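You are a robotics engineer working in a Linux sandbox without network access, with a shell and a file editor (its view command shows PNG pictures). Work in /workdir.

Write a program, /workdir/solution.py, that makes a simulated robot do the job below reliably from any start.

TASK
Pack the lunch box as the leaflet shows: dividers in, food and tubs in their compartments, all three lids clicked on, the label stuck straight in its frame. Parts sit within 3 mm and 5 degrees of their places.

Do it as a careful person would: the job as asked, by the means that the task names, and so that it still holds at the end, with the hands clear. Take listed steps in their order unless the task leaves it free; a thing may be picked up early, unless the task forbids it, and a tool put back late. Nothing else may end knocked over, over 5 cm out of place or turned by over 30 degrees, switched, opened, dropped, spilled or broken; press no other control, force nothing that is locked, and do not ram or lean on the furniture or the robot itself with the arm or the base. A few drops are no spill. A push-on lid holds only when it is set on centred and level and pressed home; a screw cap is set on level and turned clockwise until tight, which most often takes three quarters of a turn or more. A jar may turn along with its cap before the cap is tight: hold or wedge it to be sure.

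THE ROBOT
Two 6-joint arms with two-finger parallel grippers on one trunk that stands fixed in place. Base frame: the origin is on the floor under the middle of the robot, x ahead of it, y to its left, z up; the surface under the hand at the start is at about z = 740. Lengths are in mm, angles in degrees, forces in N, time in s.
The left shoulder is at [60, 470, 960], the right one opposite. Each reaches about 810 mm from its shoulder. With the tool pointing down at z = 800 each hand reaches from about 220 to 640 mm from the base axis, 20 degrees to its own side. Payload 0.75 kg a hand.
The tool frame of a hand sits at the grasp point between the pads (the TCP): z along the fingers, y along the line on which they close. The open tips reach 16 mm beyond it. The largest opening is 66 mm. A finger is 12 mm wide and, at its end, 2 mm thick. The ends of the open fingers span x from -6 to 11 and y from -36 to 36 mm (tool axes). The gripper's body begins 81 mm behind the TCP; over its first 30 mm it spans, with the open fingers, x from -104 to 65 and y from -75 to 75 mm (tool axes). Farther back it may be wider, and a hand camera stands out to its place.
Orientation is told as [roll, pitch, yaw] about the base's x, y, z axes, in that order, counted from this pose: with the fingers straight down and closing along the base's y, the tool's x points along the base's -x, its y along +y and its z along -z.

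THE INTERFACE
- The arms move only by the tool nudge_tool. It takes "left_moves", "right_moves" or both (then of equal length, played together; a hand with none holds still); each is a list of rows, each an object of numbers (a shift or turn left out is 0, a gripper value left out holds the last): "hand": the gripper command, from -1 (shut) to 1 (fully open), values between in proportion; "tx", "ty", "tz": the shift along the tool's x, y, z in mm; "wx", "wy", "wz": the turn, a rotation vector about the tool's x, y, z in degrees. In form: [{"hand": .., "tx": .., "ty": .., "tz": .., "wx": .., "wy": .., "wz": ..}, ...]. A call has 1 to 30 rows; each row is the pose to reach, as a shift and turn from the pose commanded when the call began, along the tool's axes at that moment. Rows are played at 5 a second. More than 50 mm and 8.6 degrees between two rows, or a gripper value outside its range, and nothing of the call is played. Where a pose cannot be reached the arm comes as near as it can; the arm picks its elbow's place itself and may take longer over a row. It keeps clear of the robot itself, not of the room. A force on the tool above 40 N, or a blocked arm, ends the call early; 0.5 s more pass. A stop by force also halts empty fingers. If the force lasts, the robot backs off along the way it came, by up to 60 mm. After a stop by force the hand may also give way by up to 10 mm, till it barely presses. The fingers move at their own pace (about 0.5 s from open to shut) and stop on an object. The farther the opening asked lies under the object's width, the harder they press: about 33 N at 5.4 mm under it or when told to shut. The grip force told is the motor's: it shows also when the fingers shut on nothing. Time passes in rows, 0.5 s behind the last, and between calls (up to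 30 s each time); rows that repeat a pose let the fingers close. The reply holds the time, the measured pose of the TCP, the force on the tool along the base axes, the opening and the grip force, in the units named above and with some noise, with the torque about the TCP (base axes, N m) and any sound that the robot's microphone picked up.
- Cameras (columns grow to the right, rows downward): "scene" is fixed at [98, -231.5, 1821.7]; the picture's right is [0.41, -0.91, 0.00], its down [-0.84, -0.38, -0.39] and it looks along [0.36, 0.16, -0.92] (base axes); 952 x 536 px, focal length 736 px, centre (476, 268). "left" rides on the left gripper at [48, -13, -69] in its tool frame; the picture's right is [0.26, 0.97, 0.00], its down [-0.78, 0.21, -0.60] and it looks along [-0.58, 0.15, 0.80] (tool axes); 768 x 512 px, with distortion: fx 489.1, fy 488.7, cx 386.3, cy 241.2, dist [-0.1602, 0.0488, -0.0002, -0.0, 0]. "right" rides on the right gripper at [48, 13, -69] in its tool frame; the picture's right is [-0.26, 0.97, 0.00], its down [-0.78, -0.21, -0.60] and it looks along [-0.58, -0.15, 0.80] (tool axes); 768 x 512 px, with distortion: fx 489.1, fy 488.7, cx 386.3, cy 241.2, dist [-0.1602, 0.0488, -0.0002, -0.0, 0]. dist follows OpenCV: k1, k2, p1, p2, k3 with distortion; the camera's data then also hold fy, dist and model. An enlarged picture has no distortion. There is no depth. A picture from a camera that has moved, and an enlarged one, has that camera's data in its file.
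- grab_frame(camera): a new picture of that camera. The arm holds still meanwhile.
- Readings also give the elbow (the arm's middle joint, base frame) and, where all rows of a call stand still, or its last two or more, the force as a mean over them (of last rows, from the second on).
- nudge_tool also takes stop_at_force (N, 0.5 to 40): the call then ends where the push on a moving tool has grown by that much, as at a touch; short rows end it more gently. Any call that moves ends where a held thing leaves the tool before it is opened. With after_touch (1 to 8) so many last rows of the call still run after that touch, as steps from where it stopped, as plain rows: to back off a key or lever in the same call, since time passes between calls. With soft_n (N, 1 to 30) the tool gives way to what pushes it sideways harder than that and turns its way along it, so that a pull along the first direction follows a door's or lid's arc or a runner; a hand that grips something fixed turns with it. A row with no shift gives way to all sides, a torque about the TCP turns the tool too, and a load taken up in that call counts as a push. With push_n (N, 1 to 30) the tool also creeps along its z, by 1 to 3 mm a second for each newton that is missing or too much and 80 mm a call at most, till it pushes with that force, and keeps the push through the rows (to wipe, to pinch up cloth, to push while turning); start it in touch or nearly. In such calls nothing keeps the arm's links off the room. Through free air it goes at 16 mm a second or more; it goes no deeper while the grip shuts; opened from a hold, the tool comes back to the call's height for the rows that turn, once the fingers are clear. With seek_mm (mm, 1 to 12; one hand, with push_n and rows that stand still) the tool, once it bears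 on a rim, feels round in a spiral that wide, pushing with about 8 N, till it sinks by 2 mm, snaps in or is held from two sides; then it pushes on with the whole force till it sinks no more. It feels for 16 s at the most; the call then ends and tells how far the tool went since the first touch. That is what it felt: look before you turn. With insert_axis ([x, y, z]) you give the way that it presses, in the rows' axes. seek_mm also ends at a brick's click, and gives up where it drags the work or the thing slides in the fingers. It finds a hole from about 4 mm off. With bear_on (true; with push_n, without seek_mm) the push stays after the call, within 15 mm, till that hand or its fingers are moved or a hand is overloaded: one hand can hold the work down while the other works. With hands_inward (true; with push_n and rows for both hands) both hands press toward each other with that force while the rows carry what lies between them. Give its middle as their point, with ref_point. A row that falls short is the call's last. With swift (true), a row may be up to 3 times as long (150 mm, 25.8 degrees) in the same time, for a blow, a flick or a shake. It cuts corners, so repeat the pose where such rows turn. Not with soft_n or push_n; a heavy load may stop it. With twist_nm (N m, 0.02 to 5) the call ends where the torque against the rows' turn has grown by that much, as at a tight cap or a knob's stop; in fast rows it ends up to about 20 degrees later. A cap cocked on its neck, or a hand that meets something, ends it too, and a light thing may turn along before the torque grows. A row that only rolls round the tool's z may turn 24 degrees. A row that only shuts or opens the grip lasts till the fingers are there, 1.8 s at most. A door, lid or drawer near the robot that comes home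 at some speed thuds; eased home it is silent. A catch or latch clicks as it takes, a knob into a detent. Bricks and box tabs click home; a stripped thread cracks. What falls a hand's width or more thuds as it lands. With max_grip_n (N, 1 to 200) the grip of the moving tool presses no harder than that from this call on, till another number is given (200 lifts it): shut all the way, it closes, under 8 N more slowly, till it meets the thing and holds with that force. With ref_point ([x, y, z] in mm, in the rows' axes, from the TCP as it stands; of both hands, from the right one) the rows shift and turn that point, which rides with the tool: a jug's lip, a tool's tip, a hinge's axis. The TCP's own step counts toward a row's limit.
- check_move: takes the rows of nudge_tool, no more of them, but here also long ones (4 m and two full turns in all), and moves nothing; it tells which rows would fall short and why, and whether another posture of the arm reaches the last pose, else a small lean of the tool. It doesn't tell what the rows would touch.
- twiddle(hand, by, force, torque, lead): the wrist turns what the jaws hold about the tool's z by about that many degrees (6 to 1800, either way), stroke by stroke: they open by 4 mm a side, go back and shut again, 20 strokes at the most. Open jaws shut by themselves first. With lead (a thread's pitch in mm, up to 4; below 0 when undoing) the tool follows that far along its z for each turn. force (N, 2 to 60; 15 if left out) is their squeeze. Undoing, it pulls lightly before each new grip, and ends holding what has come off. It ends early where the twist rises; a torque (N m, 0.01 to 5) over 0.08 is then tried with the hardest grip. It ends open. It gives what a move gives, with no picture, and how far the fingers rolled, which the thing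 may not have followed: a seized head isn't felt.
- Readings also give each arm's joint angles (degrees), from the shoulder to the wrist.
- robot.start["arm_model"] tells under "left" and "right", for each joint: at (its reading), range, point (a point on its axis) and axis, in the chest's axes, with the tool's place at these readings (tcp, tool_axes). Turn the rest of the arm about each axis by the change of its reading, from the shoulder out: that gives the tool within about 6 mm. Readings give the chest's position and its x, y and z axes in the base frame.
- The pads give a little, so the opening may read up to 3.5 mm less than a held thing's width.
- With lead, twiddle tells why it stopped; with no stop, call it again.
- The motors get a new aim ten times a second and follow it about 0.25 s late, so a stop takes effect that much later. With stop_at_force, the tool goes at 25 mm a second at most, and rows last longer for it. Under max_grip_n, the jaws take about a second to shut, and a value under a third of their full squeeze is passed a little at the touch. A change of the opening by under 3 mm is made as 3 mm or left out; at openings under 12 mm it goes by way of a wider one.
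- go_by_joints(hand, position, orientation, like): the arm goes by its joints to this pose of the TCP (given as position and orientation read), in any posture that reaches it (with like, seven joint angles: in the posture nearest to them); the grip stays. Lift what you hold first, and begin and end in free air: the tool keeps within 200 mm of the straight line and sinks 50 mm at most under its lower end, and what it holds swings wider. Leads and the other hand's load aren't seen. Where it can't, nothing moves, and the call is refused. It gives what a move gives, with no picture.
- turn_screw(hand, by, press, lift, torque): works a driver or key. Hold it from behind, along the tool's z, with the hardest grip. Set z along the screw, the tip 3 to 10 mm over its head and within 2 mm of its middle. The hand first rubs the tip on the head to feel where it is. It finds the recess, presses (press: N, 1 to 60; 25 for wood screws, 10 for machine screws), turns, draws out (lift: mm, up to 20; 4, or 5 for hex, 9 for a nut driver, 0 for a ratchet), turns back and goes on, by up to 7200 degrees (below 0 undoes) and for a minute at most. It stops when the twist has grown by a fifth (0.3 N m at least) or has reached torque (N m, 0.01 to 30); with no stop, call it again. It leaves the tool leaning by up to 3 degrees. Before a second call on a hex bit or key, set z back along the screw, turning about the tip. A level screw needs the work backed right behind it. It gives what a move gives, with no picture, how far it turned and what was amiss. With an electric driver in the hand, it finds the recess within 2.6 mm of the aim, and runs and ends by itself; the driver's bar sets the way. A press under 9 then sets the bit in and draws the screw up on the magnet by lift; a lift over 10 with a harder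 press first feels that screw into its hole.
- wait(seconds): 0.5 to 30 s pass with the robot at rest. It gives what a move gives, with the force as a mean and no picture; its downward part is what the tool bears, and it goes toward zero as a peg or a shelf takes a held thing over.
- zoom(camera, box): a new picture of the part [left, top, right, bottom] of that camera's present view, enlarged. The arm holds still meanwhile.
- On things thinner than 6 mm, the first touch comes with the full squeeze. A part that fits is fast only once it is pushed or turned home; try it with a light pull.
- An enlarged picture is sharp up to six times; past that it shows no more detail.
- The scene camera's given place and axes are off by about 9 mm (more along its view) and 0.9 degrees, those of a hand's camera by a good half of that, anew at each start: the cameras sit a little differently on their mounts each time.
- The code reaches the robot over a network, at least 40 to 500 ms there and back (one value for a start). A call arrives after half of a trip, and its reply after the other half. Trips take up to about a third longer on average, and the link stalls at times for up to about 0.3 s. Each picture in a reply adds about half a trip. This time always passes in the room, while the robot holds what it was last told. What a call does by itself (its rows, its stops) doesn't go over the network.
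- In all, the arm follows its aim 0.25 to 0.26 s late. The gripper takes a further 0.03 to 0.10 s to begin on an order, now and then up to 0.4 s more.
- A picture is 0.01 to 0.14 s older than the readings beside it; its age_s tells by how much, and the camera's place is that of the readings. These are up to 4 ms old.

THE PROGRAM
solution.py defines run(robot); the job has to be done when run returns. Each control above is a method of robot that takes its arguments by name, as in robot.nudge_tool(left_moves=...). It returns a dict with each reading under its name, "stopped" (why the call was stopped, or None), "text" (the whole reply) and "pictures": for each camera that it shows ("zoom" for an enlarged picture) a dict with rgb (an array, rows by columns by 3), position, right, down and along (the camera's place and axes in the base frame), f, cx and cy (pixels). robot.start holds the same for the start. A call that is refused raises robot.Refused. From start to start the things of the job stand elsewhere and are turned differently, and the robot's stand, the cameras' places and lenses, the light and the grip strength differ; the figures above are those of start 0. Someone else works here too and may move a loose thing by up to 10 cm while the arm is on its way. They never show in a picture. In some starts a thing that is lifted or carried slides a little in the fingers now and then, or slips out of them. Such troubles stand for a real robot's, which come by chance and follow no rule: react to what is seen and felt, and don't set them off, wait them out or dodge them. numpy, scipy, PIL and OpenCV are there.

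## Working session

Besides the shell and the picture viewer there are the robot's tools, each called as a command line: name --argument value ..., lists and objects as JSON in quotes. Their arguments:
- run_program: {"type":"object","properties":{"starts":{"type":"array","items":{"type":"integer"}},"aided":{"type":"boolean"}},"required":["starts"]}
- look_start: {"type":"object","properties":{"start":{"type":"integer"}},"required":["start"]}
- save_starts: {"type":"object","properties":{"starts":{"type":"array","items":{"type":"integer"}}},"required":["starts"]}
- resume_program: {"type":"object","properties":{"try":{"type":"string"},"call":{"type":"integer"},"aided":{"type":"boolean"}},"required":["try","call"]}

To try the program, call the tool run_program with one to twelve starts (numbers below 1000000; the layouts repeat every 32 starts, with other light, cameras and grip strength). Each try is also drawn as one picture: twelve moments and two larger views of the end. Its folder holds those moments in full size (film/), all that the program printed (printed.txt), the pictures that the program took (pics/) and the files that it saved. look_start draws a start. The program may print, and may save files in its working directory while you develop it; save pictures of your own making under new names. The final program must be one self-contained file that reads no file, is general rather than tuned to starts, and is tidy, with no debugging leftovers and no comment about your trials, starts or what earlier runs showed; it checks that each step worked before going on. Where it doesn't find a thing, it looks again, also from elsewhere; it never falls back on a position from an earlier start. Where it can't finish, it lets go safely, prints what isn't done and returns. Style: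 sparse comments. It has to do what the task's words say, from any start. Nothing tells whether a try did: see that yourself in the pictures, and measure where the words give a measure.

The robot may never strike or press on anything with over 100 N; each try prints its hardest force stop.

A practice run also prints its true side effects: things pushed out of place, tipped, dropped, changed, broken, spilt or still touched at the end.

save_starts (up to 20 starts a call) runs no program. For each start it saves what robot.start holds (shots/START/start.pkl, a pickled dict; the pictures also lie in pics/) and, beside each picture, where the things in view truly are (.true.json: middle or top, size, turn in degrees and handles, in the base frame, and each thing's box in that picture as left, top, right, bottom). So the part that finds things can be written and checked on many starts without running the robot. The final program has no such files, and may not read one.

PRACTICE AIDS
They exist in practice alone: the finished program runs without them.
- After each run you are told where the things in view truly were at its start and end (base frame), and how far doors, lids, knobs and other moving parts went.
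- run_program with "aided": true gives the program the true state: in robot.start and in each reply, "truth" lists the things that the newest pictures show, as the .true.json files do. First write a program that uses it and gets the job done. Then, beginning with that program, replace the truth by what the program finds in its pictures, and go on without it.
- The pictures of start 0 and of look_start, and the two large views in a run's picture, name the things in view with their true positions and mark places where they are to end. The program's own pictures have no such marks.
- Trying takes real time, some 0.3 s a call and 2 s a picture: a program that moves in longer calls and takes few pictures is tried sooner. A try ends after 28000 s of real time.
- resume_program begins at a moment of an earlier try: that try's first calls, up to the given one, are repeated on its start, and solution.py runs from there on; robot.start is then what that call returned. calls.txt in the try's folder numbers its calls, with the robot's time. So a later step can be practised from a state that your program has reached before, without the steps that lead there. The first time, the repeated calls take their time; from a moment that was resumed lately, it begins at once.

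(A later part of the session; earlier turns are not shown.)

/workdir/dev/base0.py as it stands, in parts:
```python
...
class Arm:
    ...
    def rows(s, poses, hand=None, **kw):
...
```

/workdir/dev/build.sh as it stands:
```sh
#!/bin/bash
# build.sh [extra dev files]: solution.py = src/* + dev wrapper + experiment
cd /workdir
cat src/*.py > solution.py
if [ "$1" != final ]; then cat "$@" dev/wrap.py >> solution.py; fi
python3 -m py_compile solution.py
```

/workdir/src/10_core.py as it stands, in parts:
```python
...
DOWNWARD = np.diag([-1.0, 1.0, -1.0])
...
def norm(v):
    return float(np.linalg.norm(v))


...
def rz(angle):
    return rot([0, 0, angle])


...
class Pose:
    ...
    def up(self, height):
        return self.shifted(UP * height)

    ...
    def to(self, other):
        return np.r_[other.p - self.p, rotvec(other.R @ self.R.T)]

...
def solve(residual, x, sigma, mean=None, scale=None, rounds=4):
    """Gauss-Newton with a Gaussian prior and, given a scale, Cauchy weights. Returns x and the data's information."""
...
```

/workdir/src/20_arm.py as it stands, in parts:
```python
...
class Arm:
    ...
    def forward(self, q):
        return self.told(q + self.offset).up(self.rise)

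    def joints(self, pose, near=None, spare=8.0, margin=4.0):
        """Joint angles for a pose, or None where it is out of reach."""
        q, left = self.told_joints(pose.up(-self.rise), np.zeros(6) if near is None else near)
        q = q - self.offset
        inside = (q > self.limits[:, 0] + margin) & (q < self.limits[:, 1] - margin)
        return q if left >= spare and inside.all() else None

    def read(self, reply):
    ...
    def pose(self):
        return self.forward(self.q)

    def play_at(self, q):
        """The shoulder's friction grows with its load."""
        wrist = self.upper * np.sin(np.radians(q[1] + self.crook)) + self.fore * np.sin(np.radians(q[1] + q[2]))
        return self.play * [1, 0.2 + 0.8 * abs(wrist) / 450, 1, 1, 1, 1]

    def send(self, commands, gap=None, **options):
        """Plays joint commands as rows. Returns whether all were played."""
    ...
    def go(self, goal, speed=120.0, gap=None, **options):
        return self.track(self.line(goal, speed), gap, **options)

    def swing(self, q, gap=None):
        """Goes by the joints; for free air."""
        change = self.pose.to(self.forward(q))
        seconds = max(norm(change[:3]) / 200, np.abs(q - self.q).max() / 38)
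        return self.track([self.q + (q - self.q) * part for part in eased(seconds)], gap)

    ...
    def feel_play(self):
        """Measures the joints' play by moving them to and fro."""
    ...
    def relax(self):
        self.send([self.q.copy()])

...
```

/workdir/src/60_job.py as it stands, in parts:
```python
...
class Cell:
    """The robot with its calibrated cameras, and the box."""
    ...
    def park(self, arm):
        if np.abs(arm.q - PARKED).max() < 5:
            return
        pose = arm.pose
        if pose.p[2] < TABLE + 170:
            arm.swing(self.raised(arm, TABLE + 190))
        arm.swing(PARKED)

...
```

```bash
cd /workdir; cat runs/009*/dev.txt | tr -s ' ' | cut -c1-120
```

```text
wait
 [ 0. -0.1 -0.3 0. -0. -0. ] [-0.01 0.01 0.05 -0. -0.06 -0.01] [ 0.4 -0.1 2.3]
 [-0.3 -0.2 -0.6 -0. 0.1 -0. ] [-0.02 0.02 0.09 0.06 -0.03 -0.04] [-0.9 -0.4 3.1]
 [-0.3 -0.4 -0.9 -0. 0.1 -0. ] [-0.04 0.02 0.15 0.06 -0.09 -0.06] [-1. 0.9 2.3]
 [ 0. -0.7 -1.3 -0.1 0.1 0. ] [-0.06 0.09 0.12 -0.02 -0.07 -0.06] [-0.7 0.8 1.2]
 [ 0. -0.9 -1.5 -0.1 0.1 0. ] [-0.08 0.08 0.18 -0.02 -0.12 -0.08] [0. 0.4 1.5]
 [ 0. -1. -1.7 -0.1 0.2 0. ] [-0.12 0.13 0.13 0.04 -0.05 -0.13] [-0.8 0. 1.9]
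 [-0.1 -1.1 -1.8 -0.1 0.2 0. ] [-0.12 0.11 0.18 0.04 -0.08 -0.14] [-1.1 0.1 1.2]
 [-0.1 -1.2 -2. -0.1 0.2 0. ] [-0.13 0.11 0.22 0.04 -0.12 -0.15] [-1.8 -0.3 0.9]
still
 [-0. -0.1 -0.2 -0. 0. -0.1] [-0.01 0. 0.04 0. -0.04 0.09] [-1.4 0.4 0. ]
 [-0. -0.2 -0.3 -0. 0.1 -0.1] [-0.05 0.05 -0.01 0.06 0.05 0.03] [-1.2 -0.1 1. ]
 [-0. -0.2 -0.5 -0.1 0.1 -0.1] [-0.01 0.1 -0.05 -0.02 0.1 0.09] [-1. -0.4 0.4]
 [ 0. -0.3 -0.6 -0.1 0.1 -0.1] [-0.02 0.09 -0.03 -0.02 0.07 0.08] [-1.4 0.3 0.9]
 [-0. -0.4 -0.8 -0.1 0.1 -0.1] [-0.03 0.09 0.01 -0.02 0.03 0.07] [-0.7 0.1 0.3]
 [-0. -0.5 -0.9 -0.1 0.1 -0.1] [-0.04 0.09 0.04 -0.02 0.01 0.06] [-0.8 -1.3 1.3]
 [-0. -0.5 -1. -0.1 0.1 -0.1] [-0.04 0.1 0.05 -0.02 -0.01 0.06] [-0.6 0.1 0.8]
 [-0. -0.5 -1.1 -0.1 0.2 -0.1] [-0.07 0.15 -0.02 0.04 0.09 0.02] [-0.6 -0.8 0.4]
tz .5
 [-0. -0.1 0. -0. 0. -0. ] [-0.01 -0.01 0.02 -0. -0.01 -0.01] [-0.8 -0.2 0.2]
 [-0. -0.1 -0.1 -0. 0. -0. ] [-0.01 -0. 0.03 -0. -0.02 -0.01] [-0.5 -0.6 0.4]
 [ 0.1 -0.1 -0.2 -0. 0. 0. ] [-0.02 0.02 0.01 -0. -0.03 -0.02] [-0.1 0.6 1.1]
 [ 0.1 -0.2 -0.3 -0. 0. 0. ] [-0.03 0.01 0.04 -0. -0.05 -0.03] [-1.5 0.3 1.5]
 [ 0.5 0.1 -0.4 0.1 -0.1 -0. ] [-0.04 0.02 0.05 0.02 -0.21 -0.04] [0.3 0.8 1.1]
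 [ 0.5 0. -0.5 0.1 -0.1 -0. ] [-0.05 0.01 0.08 0.02 -0.23 -0.05] [-0.6 0.1 1.4]
 [ 0.3 -0.1 -0.8 0.1 -0.1 -0. ] [-0.04 -0.01 0.17 0.02 -0.3 -0.05] [0.2 0.8 1.7]
 [ 0.8 0.2 -1. 0.2 -0.2 -0. ] [-0.06 0.02 0.17 0.04 -0.47 -0.07] [-0.6 -0.9 1.5]
 [ 1. 0.1 -1. 0.2 -0.2 -0. ] [-0.08 0.04 0.14 0.04 -0.45 -0.1 ] [0.5 0.6 2.3]
 [ 1. 0.1 -1.1 0.2 -0.2 -0. ] [-0.08 0.05 0.15 0.04 -0.47 -0.1 ] [-0.5 1.2 1.9]
 [ 1.4 0.7 -2.2 0.3 -0.4 -0. ] [-0.04 0.1 0.29 0. -0.88 -0.04] [0.1 0.9 3.4]
 [ 1.3 0.6 -2.4 0.3 -0.4 -0. ] [-0.04 0.08 0.35 0. -0.93 -0.04] [-0.2 0.5 3. ]
 [ 1.2 0.2 -2.9 0.2 -0.3 -0. ] [-0.06 0.15 0.35 -0.02 -0.85 -0.06] [0.7 0.7 2.6]
 [ 1.2 0.2 -3.6 0.2 -0.3 -0. ] [-0.06 0.19 0.42 -0.02 -0.97 -0.06] [0.9 1.2 1.8]
 [ 0.5 0. -4.7 0.2 -0.3 -0. ] [-0.03 0.13 0.73 -0.02 -1.23 -0.03] [1.4 1.1 2.5]
 [ 0.6 0.1 -5. 0.2 -0.3 -0. ] [-0.03 0.18 0.72 -0.02 -1.26 -0.02] [-0.2 0.3 1.6]
 [ 0.5 0. -5.2 0.2 -0.3 -0. ] [-0.03 0.17 0.78 -0.02 -1.31 -0.03] [0.4 0.1 2.4]
 [ 0.6 -0.1 -5.5 0.2 -0.2 -0. ] [-0.07 0.24 0.73 0.04 -1.24 -0.09] [-0.9 0.2 1.9]
 [ 0.6 -0.1 -5.7 0.2 -0.2 -0. ] [-0.07 0.25 0.75 0.04 -1.28 -0.09] [-0.7 -0.2 2.1]
 [ 0.9 0.1 -5.9 0.3 -0.3 -0. ] [-0.09 0.24 0.8 0.07 -1.46 -0.11] [0.3 0.6 1.9]
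 [ 0.6 -0.2 -6.6 0.2 -0.3 -0. ] [-0.06 0.25 0.93 -0.02 -1.54 -0.05] [0. 0.2 1.8]
 [ 0.7 -0.3 -7.7 0.1 -0.2 -0. ] [-0.07 0.41 0.9 -0.04 -1.53 -0.06] [-1.3 -1.1 1.1]
 [ 0.8 -0.2 -8. 0.2 -0.2 -0. ] [-0.1 0.42 0.95 0.04 -1.64 -0.12] [-1.7 0. 1.9]
 [ 1.1 0.3 -8.5 0.3 -0.3 -0. ] [-0.08 0.46 0.98 0.07 -1.86 -0.11] [0.7 0.4 2.5]
 [ 0.9 0.2 -9.1 0.3 -0.3 -0. ] [-0.08 0.46 1.1 0.07 -1.98 -0.1 ] [1.2 0.3 2.8]
 [ 0.8 0.2 -9.3 0.2 -0.3 -0. ] [-0.03 0.5 1.09 -0.02 -1.94 -0.03] [0.1 0.4 2.3]
 [ 0.7 0.1 -9.5 0.2 -0.3 -0. ] [-0.03 0.48 1.15 -0.02 -1.99 -0.03] [0.7 0.5 1.5]
 [ 0.5 0. -10.8 0.2 -0.2 -0. ] [-0.06 0.58 1.26 0.05 -2.12 -0.08] [-2. -0.1 1.9]
 [ 0.5 0. -10.9 0.2 -0.2 -0. ] [-0.06 0.59 1.27 0.05 -2.13 -0.08] [-1.5 -0.2 1.5]
 [ 0.7 0.2 -11.2 0.2 -0.3 -0. ] [-0.02 0.61 1.3 -0.02 -2.26 -0.02] [ 1.3 -0.1 2.4]
wait
 [-0.1 -0. -0.2 0. 0.1 -0. ] [-0.02 0.05 -0.04 0.06 0.07 -0.04] [ 0.7 -0.5 1.8]
 [-0.2 -0. -0.4 -0. 0.1 -0. ] [-0.01 0.05 0. 0.06 0.03 -0.03] [ 0. -0.7 1.6]
 [-0.3 -0. -0.7 -0. 0.1 -0. ] [-0. 0.05 0.06 0.06 -0.03 -0.03] [ 0.4 -0.3 1.7]
 [-0.4 -0.2 -0.7 -0.1 0.2 0. ] [-0.01 0.11 -0.03 0.04 0.14 -0.02] [ 0.2 -0.2 0.5]
tz .1
 [ 0.3 0.3 -0.2 0.1 -0.1 -0. ] [-0. 0. 0.04 0.02 -0.18 -0.01] [1.3 0.5 1.9]
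 [ 0.2 0.2 -0.4 0.1 -0.1 -0. ] [-0. -0.01 0.1 0.02 -0.23 -0.01] [0.4 0. 1.8]
 [ 0. 0.1 -0.8 0.1 -0.1 -0. ] [ 0. -0.02 0.2 0.02 -0.32 -0.01] [2.1 0.3 1.7]
 [ 0. 0. -1. 0.1 -0.1 -0. ] [-0.01 -0.02 0.24 0.02 -0.36 -0.02] [-0.3 0.6 2.3]
 [-0.1 -0. -1.2 0. -0. 0. ] [ 0.01 0.07 0.14 0. -0.2 0.01] [0.3 1. 1.3]
 [-0.1 -0.3 -1.5 0. -0. 0. ] [-0.02 0.05 0.22 0. -0.27 -0.02] [-0.8 -0.6 1. ]
 [ 0.1 -0.1 -1.6 0.1 -0.1 -0. ] [-0.03 0.02 0.29 0.02 -0.45 -0.04] [-0.7 0.4 1.7]
 [ 0.1 -0.1 -1.8 0.1 -0.1 -0. ] [-0.03 0.04 0.31 0.02 -0.48 -0.04] [-0.1 -0.4 1.5]
 [ 0. -0.2 -2. 0.1 -0.1 -0. ] [-0.03 0.02 0.37 0.02 -0.53 -0.04] [ 0.3 -0.4 1.3]
 [-0.2 -0. -1.9 0. -0.1 0. ] [ 0.04 0.05 0.31 -0.06 -0.44 0.06] [-0.6 -1.5 2. ]
 [-0.5 -0.7 -2.8 0. -0. 0. ] [-0.03 0.04 0.5 0. -0.55 -0.04] [2.2 1.4 0.8]
 [-0.6 -0.7 -2.9 0. 0.1 0. ] [-0.05 0.08 0.46 0.06 -0.46 -0.08] [-0.8 -0.6 0.8]
tz 2 ramp
 [ 0.1 0.5 -0.7 0. -0.1 0. ] [ 0.07 0.07 0.04 -0.06 -0.18 0.09] [-0.4 -0.8 2.3]
 [ 1. 1.3 -2. 0.2 -0.3 -0. ] [ 0.06 0.19 0.09 -0.02 -0.65 0.07] [1.1 0.2 2.6]
 [ 0.2 0.5 -3.8 0.1 -0.2 -0. ] [ 0.05 0.21 0.44 -0.04 -0.87 0.06] [-2.5 -0.8 2.8]
 [ 1. 1.1 -5.7 0.2 -0.3 -0. ] [ 0.04 0.43 0.47 -0.02 -1.26 0.05] [0.9 1.3 2.1]
 [ 1.4 1.2 -7.3 0.2 -0.4 -0. ] [ 0.05 0.56 0.58 -0.08 -1.59 0.08] [0.6 0.4 2.6]
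 [ 0.9 1.3 -9.7 0.2 -0.3 -0. ] [ 0.07 0.73 0.81 -0.01 -1.9 0.07] [-0.4 -0.8 1.2]
 [ 0.6 1.1 -12.7 0.1 -0.2 -0. ] [ 0.08 0.97 1.04 -0.04 -2.23 0.09] [-2.4 -0.9 1.3]
 [ 1.1 1.5 -13.1 0.2 -0.3 -0. ] [ 0.08 1.03 1.03 -0.01 -2.42 0.07] [-0.3 0.1 2.6]
 [ 0.5 0.7 -15.6 0.2 -0.3 -0. ] [ 0.04 1.04 1.52 -0.01 -2.92 0.03] [-1. -0.7 2.4]
 [ 0.7 1.1 -18.2 0.2 -0.3 -0. ] [ 0.07 1.31 1.62 -0.01 -3.29 0.06] [-0.9 -1.1 1.4]
ty .4
 [-0.1 -0.1 -0.2 0. -0. 0. ] [-0. -0.01 0.06 0. -0.05 -0. ] [-0.8 -0.6 2.1]
 [-0.2 -0.1 -0.4 0. 0.1 -0. ] [-0.02 0.04 0.02 0.06 0.02 -0.05] [ 0.1 -1. 2.2]
 [-0.2 -0.2 -0.5 -0. 0.1 -0. ] [-0.03 0.04 0.04 0.06 0. -0.06] [-0.4 -0.5 1.3]
 [-0.4 -0.3 -1. -0.1 0.1 0. ] [ 0.01 0.08 0.09 -0.02 -0.02 0.02] [-2.2 -2. 1.5]
 [-0.4 -0.3 -1.2 -0.1 0.2 0. ] [-0.02 0.14 0.02 0.04 0.06 -0.04] [-2. -1.4 1.4]
 [-0.5 -0.3 -1.5 -0.1 0.2 0. ] [-0.01 0.15 0.07 0.04 0. -0.03] [-3. -2.5 0.6]
 [-0.5 -0.2 -1.5 -0.1 0.2 0. ] [ 0. 0.16 0.05 0.04 0.01 -0.02] [-2. -2.6 0.3]
 [-0.9 -0.2 -2.6 -0.3 0.4 0. ] [ 0.05 0.36 -0.04 -0. 0.18 0.05] [-5.5 -4.5 -0.3]
 [-0.9 -0.1 -2.6 -0.2 0.4 0. ] [ 0.02 0.33 -0. 0.09 0.11 -0.01] [-3.4 -4.2 -0.1]
 [-0.7 0.1 -2.4 -0.2 0.4 0. ] [ 0.03 0.37 -0.1 0.09 0.17 -0.01] [-5.4 -4.8 -0.9]
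 [-0.7 0.3 -2.4 -0.2 0.4 0. ] [ 0.05 0.39 -0.13 0.09 0.19 0.01] [-2.1 -1.6 0.3]
 [-1.2 1. -2.3 -0.2 0.4 0. ] [ 0.16 0.38 -0.15 0.09 0.2 0.12] [-3.4 -2.4 1. ]
 [-1.1 1.1 -2.2 -0.2 0.4 0. ] [ 0.16 0.4 -0.2 0.09 0.23 0.12] [-3.4 -4.1 -0.7]
 [-1. 1.4 -2. -0.2 0.4 0. ] [ 0.18 0.43 -0.29 0.09 0.3 0.15] [-4.7 -5.4 1.3]
 [-1.5 2.3 -2.1 -0.2 0.4 0. ] [ 0.31 0.46 -0.32 0.09 0.29 0.28] [-3. -2.5 1.3]
 [-1.5 2.4 -2.1 -0.2 0.4 0. ] [ 0.32 0.47 -0.34 0.09 0.3 0.29] [-3.3 -3. 2.2]
 [-1.3 2.6 -2.8 -0.3 0.4 0. ] [ 0.36 0.61 -0.42 0. 0.31 0.36] [-4.9 -4.9 -0.1]
 [-1. 3.1 -2. -0.2 0.4 0. ] [ 0.36 0.61 -0.58 0.09 0.41 0.32] [-5.3 -4.6 0.1]
 [-0.8 3.4 -1.7 -0.2 0.4 0. ] [ 0.37 0.65 -0.7 0.09 0.5 0.33] [-4.5 -4.8 0.1]
 [-0.7 3.9 -2.5 -0.2 0.4 0. ] [ 0.41 0.77 -0.75 0.09 0.41 0.38] [-6.5 -3.9 0.1]
tx .5
 [ 0.1 0.2 0.1 0. -0. 0. ] [ 0.01 0.03 -0.07 0. 0.04 0.01] [-4.1 -5. 0. ]
 [ 0.2 0.4 0.2 -0. 0. 0. ] [ 0.03 0.05 -0.13 0. 0.08 0.03] [-3.7 -5.3 -0.3]
 [ 0.4 0.8 -0.4 -0. 0. 0. ] [ 0.05 0.17 -0.2 0. 0.03 0.05] [-5.8 -4.9 0.1]
 [ 0.5 1. -0.4 0. -0. 0. ] [ 0.06 0.21 -0.26 0. 0.05 0.06] [-5.7 -4.6 0.3]
 [ 0.6 1.2 -0.3 0. 0. 0. ] [ 0.08 0.23 -0.33 0. 0.09 0.08] [-4.7 -3.8 -0.5]
 [ 0.6 1.3 -0.7 0. -0. 0. ] [ 0.09 0.28 -0.31 0. 0.03 0.08] [-4.7 -4.2 -0.3]
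 [ 1. 1.3 -0.7 0. -0. 0. ] [ 0.05 0.33 -0.4 0. 0.07 0.05] [-5.5 -4.1 0.4]
 [ 0.9 1.3 -0.5 -0. -0. 0. ] [ 0.06 0.3 -0.4 0. 0.09 0.06] [-5. -3.5 0. ]
 [ 1.4 1.7 -0.1 0. -0. 0. ] [ 0.06 0.38 -0.62 0. 0.23 0.07] [-5.8 -3.9 0.1]
 [ 1.5 1.7 0.1 -0.1 0.1 0. ] [ 0.07 0.47 -0.8 -0.02 0.47 0.07] [-4.8 -4.1 -0.6]
 [ 2.2 2.4 -0.5 -0.1 0.1 0. ] [ 0.08 0.69 -1.04 -0.02 0.49 0.09] [-5.8 -4.4 0.2]
 [ 2.8 2.9 -0.4 -0.1 0.1 0. ] [ 0.09 0.82 -1.27 -0.02 0.59 0.1 ] [-5.4 -4.4 0.2]
 [ 3. 3.1 -0.3 -0.1 0.1 0. ] [ 0.09 0.86 -1.36 -0.02 0.64 0.1 ] [-5.9 -3. -0.8]
 [ 3.2 3.1 -0.2 0. 0.1 0. ] [ 0.04 0.84 -1.36 0.06 0.59 0.02] [-6.2 -3. -0.1]
 [ 3.4 3. -0.1 0. -0. 0. ] [ 0.04 0.8 -1.31 -0. 0.51 0.05] [-4.5 -3. 0.9]
 [ 4.5 3.6 -1.1 -0.1 0.1 0. ] [ 0.03 1.19 -1.74 -0.02 0.69 0.04] [-5.8 -4.1 -0.5]
 [ 4.7 3.6 -1. 0. 0.1 0. ] [-0.02 1.17 -1.73 0.06 0.64 -0.04] [-6.1 -3. -0.1]
 [ 5. 4. -0.8 -0.1 0.1 0.1] [ 0.03 1.28 -1.96 -0.02 0.82 -0.06] [-5.6 -4.6 0.3]
 [ 5.2 4. -0.8 -0. 0.1 0.1] [-0.02 1.27 -1.94 0.06 0.75 -0.14] [-5.8 -3.7 -0.6]
 [ 6.2 4.4 -0.7 -0. 0.1 0.1] [-0.05 1.45 -2.26 0.06 0.89 -0.17] [-5.9 -3.9 -0.1]
real 79 s, cpu 0 s
```

```bash
cd /workdir; cat > dev/x_servo.py <<'E'


def settle3(self, goal, mode, within=0.7, tries=9, first=0.6, gain=0.8):
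    errs = []; push = np.zeros(6); last = np.zeros(6)
    for _ in range(tries):
        e = goal.to(self.pose); errs.append(round(norm(e[:3]), 1))
        if norm(e[:3]) <= within and norm(e[3:]) < 0.8: errs.append('ok %.1f' % norm(e[3:])); break
        miss = self.joints(goal, self.q, 0.5, 0.0) - self.q
        play, start = self.play_at(self.q), self.q
        J = np.column_stack([(self.forward(self.q + d).p - self.pose.p) / 0.01 for d in 0.01 * np.eye(6)])
        if mode == 'C':
            miss[3:] *= np.abs(miss[3:]) > 0.5
            miss[:3] = np.linalg.solve(J[:, :3], goal.p - self.pose.p - J[:, 3:] @ miss[3:])
        active = np.abs(miss) * np.maximum(np.linalg.norm(J, axis=0), 1.0) > 0.4 * within
        if mode == 'G':
            best = None
            for mask in itertools.product((0, 1), repeat=5):
                idx = np.flatnonzero(mask)
                if not len(idx): continue
                JR = np.column_stack([self.pose.to(self.forward(self.q + d)) / 0.01 for d in 0.01 * np.eye(6)]) if best is None else JR
                W = np.array([1, 1, 1, .6, .6, .6])
                x = np.linalg.lstsq(JR[:, idx] * W[:, None], -e * W, rcond=None)[0]
                cost = np.sum(((JR[:, idx] @ x + e) * W) ** 2) + 0.25 * len(idx)
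                if best is None or cost < best[0]: best = (cost, idx, x)
            m6 = miss[5]; miss = np.zeros(6); miss[best[1]] = best[2]; miss[5] = m6 * (abs(m6) > 0.5); active = miss != 0
        s = np.sign(miss) * active
        lag = s * (self.command - self.q)
        lead = np.maximum(lag + 0.25 * play * (s == last) * push, first * play)
        end = self.q + gain * miss * active + s * lead
        c0 = self.command.copy()
        self.send([end])
        moved = s * (self.q - start)
        print('      miss', miss * active, 'lead', s * lead, 'got', self.q - start)
        push, last = moved < 0.3 * np.abs(miss), s
    return errs

def run(robot):
    rng = np.random.default_rng(1)
    c = Cell(robot); c.park(c.left); a = c.right
    a.swing(a.joints(Pose([350, -200, 930], DOWNWARD))); a.feel_play(); print(a.play)
    for k in range(30):
        goal = Pose([rng.uniform(280, 470), rng.uniform(-300, -50), 920], rz(rng.uniform(-60, 60)) @ DOWNWARD)
        a.swing(a.joints(goal.up(30)))
        a.go(goal, 50)
        mode = 'BCG'[k % 3]
        print('  S', mode, settle3(a, goal, mode))
E
dev/build.sh dev/x_servo.py
```

```text
(no output)
```

run_program --starts '[2]'

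```text
start 2: the program ran to its end; ended at 378 s after 239 calls; force stops 0; side effects: none; picture: runs/010_start2/film.png
truly, at the start (base frame, mm): cream lunch box middle [348.0, -179.0, 765.0], turned -86.0 degrees; long divider middle [564.0, -134.0, 766.0], turned -89.0 degrees; short divider middle [494.0, -136.0, 766.0], turned -89.0 degrees; short divider middle [529.0, -135.0, 766.0], turned -89.0 degrees; small croquette middle [323.0, 278.0, 759.0], turned -85.0 degrees; glazed rib middle [332.0, 178.0, 758.0], turned -85.0 degrees; rice roll slice middle [340.0, 83.0, 755.0], turned -85.0 degrees; rice roll slice middle [264.0, 77.0, 755.0], turned -85.0 degrees; chicken bite middle [245.0, 276.0, 758.0], turned -85.0 degrees; chicken bite middle [251.0, 209.0, 758.0], turned -85.0 degrees; chicken bite middle [256.0, 142.0, 758.0], turned -85.0 degrees; radish tub middle [486.0, 236.0, 755.0], turned 91.0 degrees; sauce tub middle [589.0, 236.0, 755.0], turned -17.0 degrees; lunch box label middle [482.0, -386.0, 815.0], turned -101.0 degrees; round tub lid middle [452.0, 28.0, 745.0], turned -165.0 degrees; round tub lid middle [547.0, 131.0, 745.0], turned 150.0 degrees
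truly, at the end (base frame, mm): cream lunch box middle [348.0, -179.0, 765.0], turned -86.0 degrees; long divider middle [564.0, -134.0, 766.0], turned -89.0 degrees; short divider middle [494.0, -136.0, 766.0], turned -89.0 degrees; short divider middle [529.0, -135.0, 766.0], turned -89.0 degrees; small croquette middle [323.0, 278.0, 759.0], turned -85.0 degrees; glazed rib middle [332.0, 178.0, 758.0], turned -85.0 degrees; rice roll slice middle [340.0, 83.0, 755.0], turned -85.0 degrees; rice roll slice middle [264.0, 77.0, 755.0], turned -85.0 degrees; chicken bite middle [245.0, 276.0, 758.0], turned -85.0 degrees; chicken bite middle [251.0, 209.0, 758.0], turned -85.0 degrees; chicken bite middle [256.0, 142.0, 758.0], turned -85.0 degrees; radish tub middle [486.0, 236.0, 755.0], turned 91.0 degrees; sauce tub middle [589.0, 236.0, 755.0], turned -17.0 degrees; lunch box label middle [482.0, -386.0, 815.0], turned -101.0 degrees; round tub lid middle [452.0, 28.0, 745.0], turned -165.0 degrees; round tub lid middle [547.0, 131.0, 745.0], turned 150.0 degrees
```

```bash
cd /workdir; grep ' S ' runs/010*/dev.txt | sort -s -k2,2; tail -50 runs/010*/dev.txt | tr -s ' '
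```

```text
  S B [3.0, 2.9, 2.7, 2.1, 2.1, 0.8, 0.3, 'ok 0.3']
  S B [1.1, 2.9, 0.2, 'ok 0.4']
  S B [2.0, 1.8, 0.7, 3.4, 2.7, 1.2, 1.3, 1.3, 0.8]
  S B [2.3, 3.1, 0.4, 'ok 0.4']
  S B [1.2, 3.1, 3.3, 4.7, 1.7, 1.9, 1.2, 1.2, 1.2]
  S B [0.8, 2.1, 1.5, 1.8, 4.6, 1.8, 1.4, 1.1, 0.6, 'ok 0.2']
  S B [1.7, 1.6, 2.6, 3.8, 1.7, 1.2, 1.4, 1.5, 0.6, 'ok 0.2']
  S B [1.9, 2.8, 2.4, 3.8, 7.1, 3.0, 3.4, 1.9, 1.2]
  S B [1.1, 1.1, 0.6, 'ok 0.2']
  S B [2.1, 1.9, 1.1, 1.9, 2.0, 0.8, 2.3, 2.6, 2.1]
  S C [1.2, 0.7, 0.7, 'ok 0.3']
  S C [1.3, 2.1, 1.6, 2.4, 1.3, 1.8, 0.6, 'ok 0.6']
  S C [0.9, 3.3, 1.6, 0.5, 'ok 0.3']
  S C [1.3, 2.0, 1.4, 1.6, 0.7, 1.3, 1.2, 1.2, 0.7, 'ok 0.3']
  S C [0.9, 0.4, 'ok 0.2']
  S C [1.0, 1.5, 0.9, 0.7, 1.6, 1.2, 1.4, 1.1, 1.3]
  S C [3.6, 1.6, 1.0, 3.3, 3.2, 3.6, 3.4, 0.6, 'ok 0.3']
  S C [1.4, 1.2, 1.3, 1.2, 0.8, 3.6, 1.2, 0.4, 'ok 0.1']
  S C [1.2, 1.3, 1.1, 1.4, 0.7, 0.7, 'ok 0.4']
  S C [1.0, 1.0, 0.7, 0.2, 'ok 0.2']
  S G [3.0, 4.4, 2.2, 2.1, 1.0, 1.0, 1.4, 1.3, 1.1]
  S G [1.6, 1.6, 1.6, 1.4, 1.2, 0.7, 'ok 0.2']
  S G [1.3, 1.5, 1.3, 2.2, 1.8, 2.5, 0.8, 0.8, 0.9]
  S G [0.4, 'ok 0.3']
  S G [1.9, 2.1, 0.3, 'ok 0.3']
  S G [2.6, 1.7, 1.7, 1.6, 1.8, 1.2, 1.2, 0.8, 1.0]
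  S G [1.0, 0.3, 0.2, 0.2, 0.3, 'ok 0.7']
  S G [1.8, 0.8, 0.7, 0.5, 'ok 0.4']
  S G [2.4, 1.8, 1.6, 1.7, 0.8, 0.8, 1.1, 1.0, 3.8]
  S G [1.0, 2.1, 1.1, 2.1, 1.5, 0.9, 1.5, 1.6, 0.9]
 miss [-0.09 -0.08 -0.07 -0. -0. 0. ] lead [-0.46 -0.65 -0.29 0. 0. 0. ] got [-0.09 0.02 -0.16 -0.03 0.04 0.02]
 S C [1.4, 1.2, 1.3, 1.2, 0.8, 3.6, 1.2, 0.4, 'ok 0.1']
 miss [ 0. 0. 0. -0.24 -0.45 0. ] lead [ 0. 0. 0. -0.29 -0.15 0. ] got [-0.04 -0.04 0.14 -0.26 -0.54 -0.06]
 miss [ 0. 0. -0.09 0. 0. 0. ] lead [ 0. 0. -0.29 0. 0. 0. ] got [ 0.02 0.02 -0.05 0.05 0.12 0. ]
 miss [ 0. 0. -0.1 0. 0. 0. ] lead [ 0. 0. -0.31 0. 0. 0. ] got [-0.03 -0.03 -0.11 0.09 0.09 -0.06]
 S G [1.8, 0.8, 0.7, 0.5, 'ok 0.4']
 miss [ 0. -0.04 -0.08 0.23 0.12 0. ] lead [ 0. -0.44 -0.29 0.17 0.11 0. ] got [ 0.01 -0.02 0.05 0.32 0.16 0.02]
 miss [-0. -0. -0.12 -0.09 -0. 0. ] lead [-0. -0. -0.52 -0.09 -0. 0. ] got [ 0.03 -0.04 -0.04 -0.03 -0.24 0.04]
 S B [1.1, 1.1, 0.6, 'ok 0.2']
 miss [-0.05 -0.1 -0.07 0. 0. -0. ] lead [-0.17 -0.39 -0.29 0. 0. 0. ] got [ 0.04 -0.02 0.05 -0.01 -0.13 0.25]
 miss [-0.09 -0.14 -0. 0. 0. -0. ] lead [-0.32 -0.61 -0. 0. 0. 0. ] got [-0.09 -0.32 0.02 0.07 -0.01 -0.12]
 miss [-0. 0.18 -0.04 0. 0. -0. ] lead [-0. 0.39 -0.29 0. 0. 0. ] got [ 0.02 -0.03 -0.02 -0.02 -0.05 0.32]
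 miss [-0.04 0.19 0. 0. 0. -0. ] lead [-0.17 0.72 0. 0. 0. 0. ] got [ 0.02 0.11 -0.02 -0.08 0.12 0.15]
 miss [-0. 0.13 -0.05 0. 0. -0.62] lead [-0. 0.77 -0.29 0. 0. -0.21] got [ 0.02 0.26 -0.14 0.03 0.07 -0.19]
 S C [1.2, 1.3, 1.1, 1.4, 0.7, 0.7, 'ok 0.4']
 miss [ 0.16 -0.2 0. 0. 0. 0. ] lead [ 0.17 -0.96 0. 0. 0. 0. ] got [-0.01 -0.14 -0.28 -0. 0.42 -0.01]
 miss [0.17 0.09 0. 0. 0. 0. ] lead [0.38 0.49 0. 0. 0. 0. ] got [ 0.02 0.01 -0.08 0.09 0.02 0.01]
 miss [0.12 0.13 0. 0. 0. 0. ] lead [0.56 0.76 0. 0. 0. 0. ] got [ 0.09 0.37 -0.14 0.23 0.21 0.07]
 miss [ 0. -0.17 0. -0.15 0. 0. ] lead [ 0. -0.49 0. -0.23 0. 0. ] got [ 0.1 0.15 -0.58 -0.22 0.43 0.02]
 miss [ 0. 0. 0. -0.2 0. 0. ] lead [ 0. 0. 0. -0.13 0. 0. ] got [ 0.01 -0.03 0.02 -0.05 -0.08 -0.09]
 miss [-0.07 0. 0. 0. 0. 0. ] lead [-0.17 0. 0. 0. 0. 0. ] got [-0.02 -0.11 0.17 -0. -0.29 -0.02]
 miss [0. 0. 0. 0. 0.26 0. ] lead [0. 0. 0. 0. 0.29 0. ] got [-0.02 0.03 -0.07 0.05 0.57 0.08]
 miss [ 0. 0. 0. 0. -0.25 0. ] lead [ 0. 0. 0. 0. -0.11 0. ] got [ 0.01 -0.05 -0.56 -0.05 0.3 -0.08]
 miss [0. 0.4 0. 0. 0. 0. ] lead [0. 0.49 0. 0. 0. 0. ] got [-0.02 -0.01 0.05 0.04 -0.18 -0.02]
 S G [2.4, 1.8, 1.6, 1.7, 0.8, 0.8, 1.1, 1.0, 3.8]
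 miss [-0.07 0.47 -0.42 0.1 0.15 -0. ] lead [-0.17 0.94 -0.29 0.19 0.11 -0. ] got [ 0. 0.64 -0.35 0.09 0.21 0.07]
 miss [-0.07 -0.17 -0.07 0. -0. -0. ] lead [-0.3 -0.42 -0.29 0. -0. -0. ] got [-0.06 -0.02 -0.11 0.11 0.03 -0.1 ]
 miss [-0. -0.15 0.04 -0.1 -0.09 -0. ] lead [-0. -0.72 0.29 -0.11 -0.11 -0. ] got [-0.01 -0.32 -0.04 0.01 -0.14 -0.02]
 miss [ 0. 0.17 0.08 -0.11 0. -0. ] lead [ 0. 0.42 0.48 -0.24 0. -0. ] got [ 0.05 0.03 -0.09 -0.12 0.46 0.09]
 miss [-0.05 0.13 0.17 0. -0.41 -0. ] lead [-0.17 0.7 0.76 0. -0.46 -0. ] got [ 0.03 0.03 0.28 0. -0.41 0.23]
 miss [-0.08 0.1 -0.11 0. 0. -0.48] lead [-0.3 0.95 -0.29 0. 0. -0.23] got [-0.02 0.45 -0.23 -0.01 0.38 -0.02]
 miss [-0.05 -0.34 0.12 0. -0.38 -0.46] lead [-0.41 -0.42 0.29 0. -0.38 -0.68] got [-0.06 0.07 -0.08 0.12 -0.49 -0.6 ]
 miss [ 0. -0.42 0.2 -0.1 0.12 0. ] lead [ 0. -0.95 0.58 -0.12 0.11 0. ] got [ 0.04 -0.74 0.3 -0.1 0.23 0.07]
 miss [-0. 0.32 -0.11 -0. -0.12 0. ] lead [-0. 0.42 -0.29 -0. -0.11 0. ] got [-0.01 -0.09 0.1 0.01 -0.31 -0.01]
 S B [2.1, 1.9, 1.1, 1.9, 2.0, 0.8, 2.3, 2.6, 2.1]
 miss [-0. -0.18 0.18 -0. 0. 0. ] lead [-0. -0.4 0.5 0. 0. 0. ] got [-0.01 -0. 0.11 -0.05 0.09 -0.09]
 miss [ 0. -0.14 0. -0. 0. 0. ] lead [ 0. -0.71 0. 0. 0. 0. ] got [ 0.01 -0.05 -0.02 -0.02 0.17 0.02]
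 miss [ 0. -0. -0.1 -0. -0. 0. ] lead [ 0. -0. -0.29 0. 0. 0. ] got [ 0.04 -0.04 -0.04 -0.06 -0.14 0.06]
 S C [1.0, 1.0, 0.7, 0.2, 'ok 0.2']
 miss [ 0. -0.16 0. 0. 0. -0. ] lead [ 0. -0.36 0. 0. 0. 0. ] got [-0. 0.15 0.04 -0.04 -0.09 -0.08]
 miss [ 0. -0.33 0. 0. 0. -0. ] lead [ 0. -0.78 0. 0. 0. 0. ] got [ 0.02 -0.38 -0.02 -0.29 -0.03 0.15]
 miss [ 0. 0. 0. 0.33 0. -0. ] lead [0. 0. 0. 0.29 0. 0. ] got [-0.06 -0.09 -0.05 0.31 -0.29 -0.09]
 miss [ 0. 0. 0.28 0. 0. -0. ] lead [0. 0. 0.29 0. 0. 0. ] got [ 0.03 -0. 0.18 -0.11 -0.21 0.08]
 miss [ 0. 0. 0. 0.18 0.41 -0. ] lead [0. 0. 0. 0.11 0.21 0. ] got [-0.03 -0. 0.11 0.06 0.02 -0.06]
 miss [ 0. 0. 0. 0.17 0.21 -0. ] lead [0. 0. 0. 0.19 0.56 0. ] got [ 0.03 0.01 -0.02 -0.04 0.64 0.05]
 miss [ 0. 0. 0. 0. -0.4 -0. ] lead [ 0. 0. 0. 0. -0.11 0. ] got [-0. -0.03 -0.02 -0.27 -0.15 0.01]
 miss [ 0. 0. 0. 0.43 -0.2 -0. ] lead [ 0. 0. 0. 0.27 -0.28 0. ] got [-0.04 0.01 -0.01 0.27 -0.33 -0.05]
 miss [ 0. 0. 0. 0.24 0.15 -0. ] lead [0. 0. 0. 0.35 0.11 0. ] got [ 0.04 -0.03 0.04 0.27 0.19 0.02]
 S G [1.0, 2.1, 1.1, 2.1, 1.5, 0.9, 1.5, 1.6, 0.9]
real 200 s, cpu 1 s
```

```bash
cd /workdir; cat > dev/x_servo.py <<'E'


def run(robot):
    c = Cell(robot); c.park(c.left); a = c.right
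    a.swing(a.joints(Pose([400, -260, 900], DOWNWARD))); a.relax(); a.read(robot.wait(seconds=20))
    def series(tag, n, f):
        D, F = [], []
        for k in range(n):
            p0 = a.pose; a.read(f((-1) ** k)); D.append(p0.to(a.pose)); F.append(a.force)
        D, F = np.array(D), np.array(F)
        print(tag, 'even', D[::2].mean(0), 'odd', D[1::2].mean(0), '\n    sd', np.hypot(D[::2].std(0), D[1::2].std(0)) / 1.41, 'force sd', np.hypot(F[::2].std(0), F[1::2].std(0)) / 1.41, 't', a.reply['time_s'])
    N = lambda rows, **k: (lambda s: robot.nudge_tool(right_moves=rows(s), **k))
    series('still', 10, N(lambda s: [{'tz': 0.0}]))
    series('1e-3', 14, N(lambda s: [{'tz': 1e-3 * s}]))
    series('0.1', 14, N(lambda s: [{'tz': 0.1 * s}]))
    series('1', 14, N(lambda s: [{'tz': 1 * s}]))
    series('1 hold', 14, N(lambda s: [{'tz': 1 * s}] * 6))
    series('4', 14, N(lambda s: [{'tz': 4 * s}]))
    series('4 force', 14, N(lambda s: [{'tz': 4 * s}], stop_at_force=30))
    series('12', 14, N(lambda s: [{'tz': 12 * s}]))
    series('12 ramp', 14, N(lambda s: [{'tz': 12 * s * k / 6} for k in range(1, 7)]))
    series('12 soft', 8, N(lambda s: [{'tz': 12 * s * k / 6} for k in range(1, 7)], soft_n=30))
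    series('12 swift', 8, N(lambda s: [{'tz': 12 * s * k / 6} for k in range(1, 7)], swift=True))
    series('joints', 10, lambda s: robot.go_by_joints(hand='right', position=[400, -260, 900 - 6 * s], orientation=[0, 0, 0]))
    print(a.reply['text'])
E
dev/build.sh dev/x_servo.py
```

```text
(no output)
```

run_program --starts '[2]'

```text
start 2: the program ran to its end; ended at 251 s after 152 calls; force stops 0; side effects: none; picture: runs/011_start2/film.png
truly, at the start (base frame, mm): cream lunch box middle [348.0, -179.0, 765.0], turned -86.0 degrees; long divider middle [564.0, -134.0, 766.0], turned -89.0 degrees; short divider middle [494.0, -136.0, 766.0], turned -89.0 degrees; short divider middle [529.0, -135.0, 766.0], turned -89.0 degrees; small croquette middle [323.0, 278.0, 759.0], turned -85.0 degrees; glazed rib middle [332.0, 178.0, 758.0], turned -85.0 degrees; rice roll slice middle [340.0, 83.0, 755.0], turned -85.0 degrees; rice roll slice middle [264.0, 77.0, 755.0], turned -85.0 degrees; chicken bite middle [245.0, 276.0, 758.0], turned -85.0 degrees; chicken bite middle [251.0, 209.0, 758.0], turned -85.0 degrees; chicken bite middle [256.0, 142.0, 758.0], turned -85.0 degrees; radish tub middle [486.0, 236.0, 755.0], turned 91.0 degrees; sauce tub middle [589.0, 236.0, 755.0], turned -17.0 degrees; lunch box label middle [482.0, -386.0, 815.0], turned -101.0 degrees; round tub lid middle [452.0, 28.0, 745.0], turned -165.0 degrees; round tub lid middle [547.0, 131.0, 745.0], turned 150.0 degrees
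truly, at the end (base frame, mm): cream lunch box middle [348.0, -179.0, 765.0], turned -86.0 degrees; long divider middle [564.0, -134.0, 766.0], turned -89.0 degrees; short divider middle [494.0, -136.0, 766.0], turned -89.0 degrees; short divider middle [529.0, -135.0, 766.0], turned -89.0 degrees; small croquette middle [323.0, 278.0, 759.0], turned -85.0 degrees; glazed rib middle [332.0, 178.0, 758.0], turned -85.0 degrees; rice roll slice middle [340.0, 83.0, 755.0], turned -85.0 degrees; rice roll slice middle [264.0, 77.0, 755.0], turned -85.0 degrees; chicken bite middle [245.0, 276.0, 758.0], turned -85.0 degrees; chicken bite middle [251.0, 209.0, 758.0], turned -85.0 degrees; chicken bite middle [256.0, 142.0, 758.0], turned -85.0 degrees; radish tub middle [486.0, 236.0, 755.0], turned 91.0 degrees; sauce tub middle [589.0, 236.0, 755.0], turned -17.0 degrees; lunch box label middle [482.0, -386.0, 815.0], turned -101.0 degrees; round tub lid middle [452.0, 28.0, 745.0], turned -165.0 degrees; round tub lid middle [547.0, 131.0, 745.0], turned 150.0 degrees
```

```bash
cd /workdir; cat runs/011*/dev.txt
```

```text
still even [ 0.02 -0.04  0.02 -0.    0.02  0.  ] odd [ 0.02 -0.02 -0.    0.02  0.   -0.  ] 
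    sd [0.04 0.04 0.03 0.03 0.03 0.  ] force sd [0.59 0.47 0.5 ] t 42.2
1e-3 even [-0.   -0.03  0.   -0.    0.   -0.  ] odd [-0.   -0.03  0.01 -0.   -0.    0.  ] 
    sd [0.04 0.06 0.02 0.   0.   0.  ] force sd [0.46 0.53 0.59] t 58.9
0.1 even [-0.07 -0.01  0.03 -0.01 -0.    0.  ] odd [-0.01  0.01  0.03 -0.    0.01 -0.  ] 
    sd [0.1  0.07 0.05 0.02 0.06 0.  ] force sd [0.82 0.55 0.67] t 75.4
1 even [ 0.03  0.06  0.    0.01 -0.04 -0.  ] odd [-0.04  0.   -0.03 -0.    0.01  0.  ] 
    sd [0.1  0.08 0.06 0.02 0.04 0.  ] force sd [0.89 0.72 0.66] t 92.0
1 hold even [ 0.13  0.11 -0.01  0.03 -0.03 -0.  ] odd [-0.19 -0.13  0.01 -0.04  0.06  0.  ] 
    sd [0.21 0.15 0.07 0.05 0.09 0.  ] force sd [1.33 0.82 0.67] t 122.5
4 even [ 1.27  0.9   0.07  0.24 -0.37 -0.  ] odd [-1.3  -0.84 -0.09 -0.24  0.37  0.02] 
    sd [0.28 0.24 0.12 0.07 0.07 0.03] force sd [1.36 0.81 0.53] t 139.2
4 force even [ 1.2   0.76 -0.06  0.22 -0.36 -0.02] odd [-1.29 -0.8  -0.13 -0.22  0.36  0.  ] 
    sd [0.4  0.24 0.18 0.06 0.11 0.03] force sd [1.52 0.97 0.52] t 155.8
12 even [ 4.41  2.6  -1.1   0.76 -1.27 -0.01] odd [-4.46 -2.7   0.46 -0.82  1.37  0.01] 
    sd [0.75 0.46 1.45 0.12 0.18 0.  ] force sd [0.9  0.72 0.46] t 172.7
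12 ramp even [ 3.93  2.56 -1.11  0.78 -1.34 -0.01] odd [-4.14 -2.66  1.04 -0.78  1.34  0.01] 
    sd [0.66 0.41 0.77 0.07 0.08 0.  ] force sd [0.7  0.42 0.56] t 203.1
12 soft even [ 4.35  2.7  -0.75  0.8  -1.4  -0.01] odd [-4.33 -2.62  0.87 -0.8   1.4   0.01] 
    sd [0.3  0.2  0.26 0.   0.   0.  ] force sd [0.61 0.52 0.64] t 220.7
12 swift even [ 3.93  2.38 -1.37  0.8  -1.32 -0.01] odd [-4.23 -2.58  1.12 -0.83  1.35  0.01] 
    sd [0.77 0.41 0.78 0.03 0.07 0.  ] force sd [0.52 0.32 0.3 ] t 238.2
joints even [ 3.94  2.12 -0.72  0.61 -1.22  0.11] odd [-3.94 -2.62  0.94 -0.81  1.3  -0.08] 
    sd [0.63 1.05 0.55 0.28 0.16 0.03] force sd [0.6  0.51 0.47] t 250.4
time_s: 250.4
left_position: [186.9, 652.2, 1060.4]
left_orientation: [-1.4, 1.3, 54.7]
left_ft_force: [-0.5, 0.5, -0.1]
left_ft_torque: [-0.01, 0.02, 0.01]
left_width: 66.0
left_finger_force: 0.0
left_joint angles: [-56.4, -25.1, 0.0, 114.5, 1.4, 92.0, -1.7]
left_elbow: [20.0, 408.9, 1257.0]
right_position: [394.9, -263.8, 891.7]
right_orientation: [-1.1, 2.0, 0.3]
right_ft_force: [-1.0, -1.2, -3.5]
right_ft_torque: [0.05, -0.04, 0.02]
right_width: 66.0
right_finger_force: 0.0
right_joint angles: [31.6, 15.4, 0.0, 102.9, 0.1, 64.1, 31.1]
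right_elbow: [177.1, -398.0, 1232.9]
chest position: [-0.0, -0.1, 960.0]
chest axes: [[1.0, 0.0, 0.0], [0.0, 1.0, 0.0], [0.0, 0.0, 1.0]]
real 130 s, cpu 1 s
```

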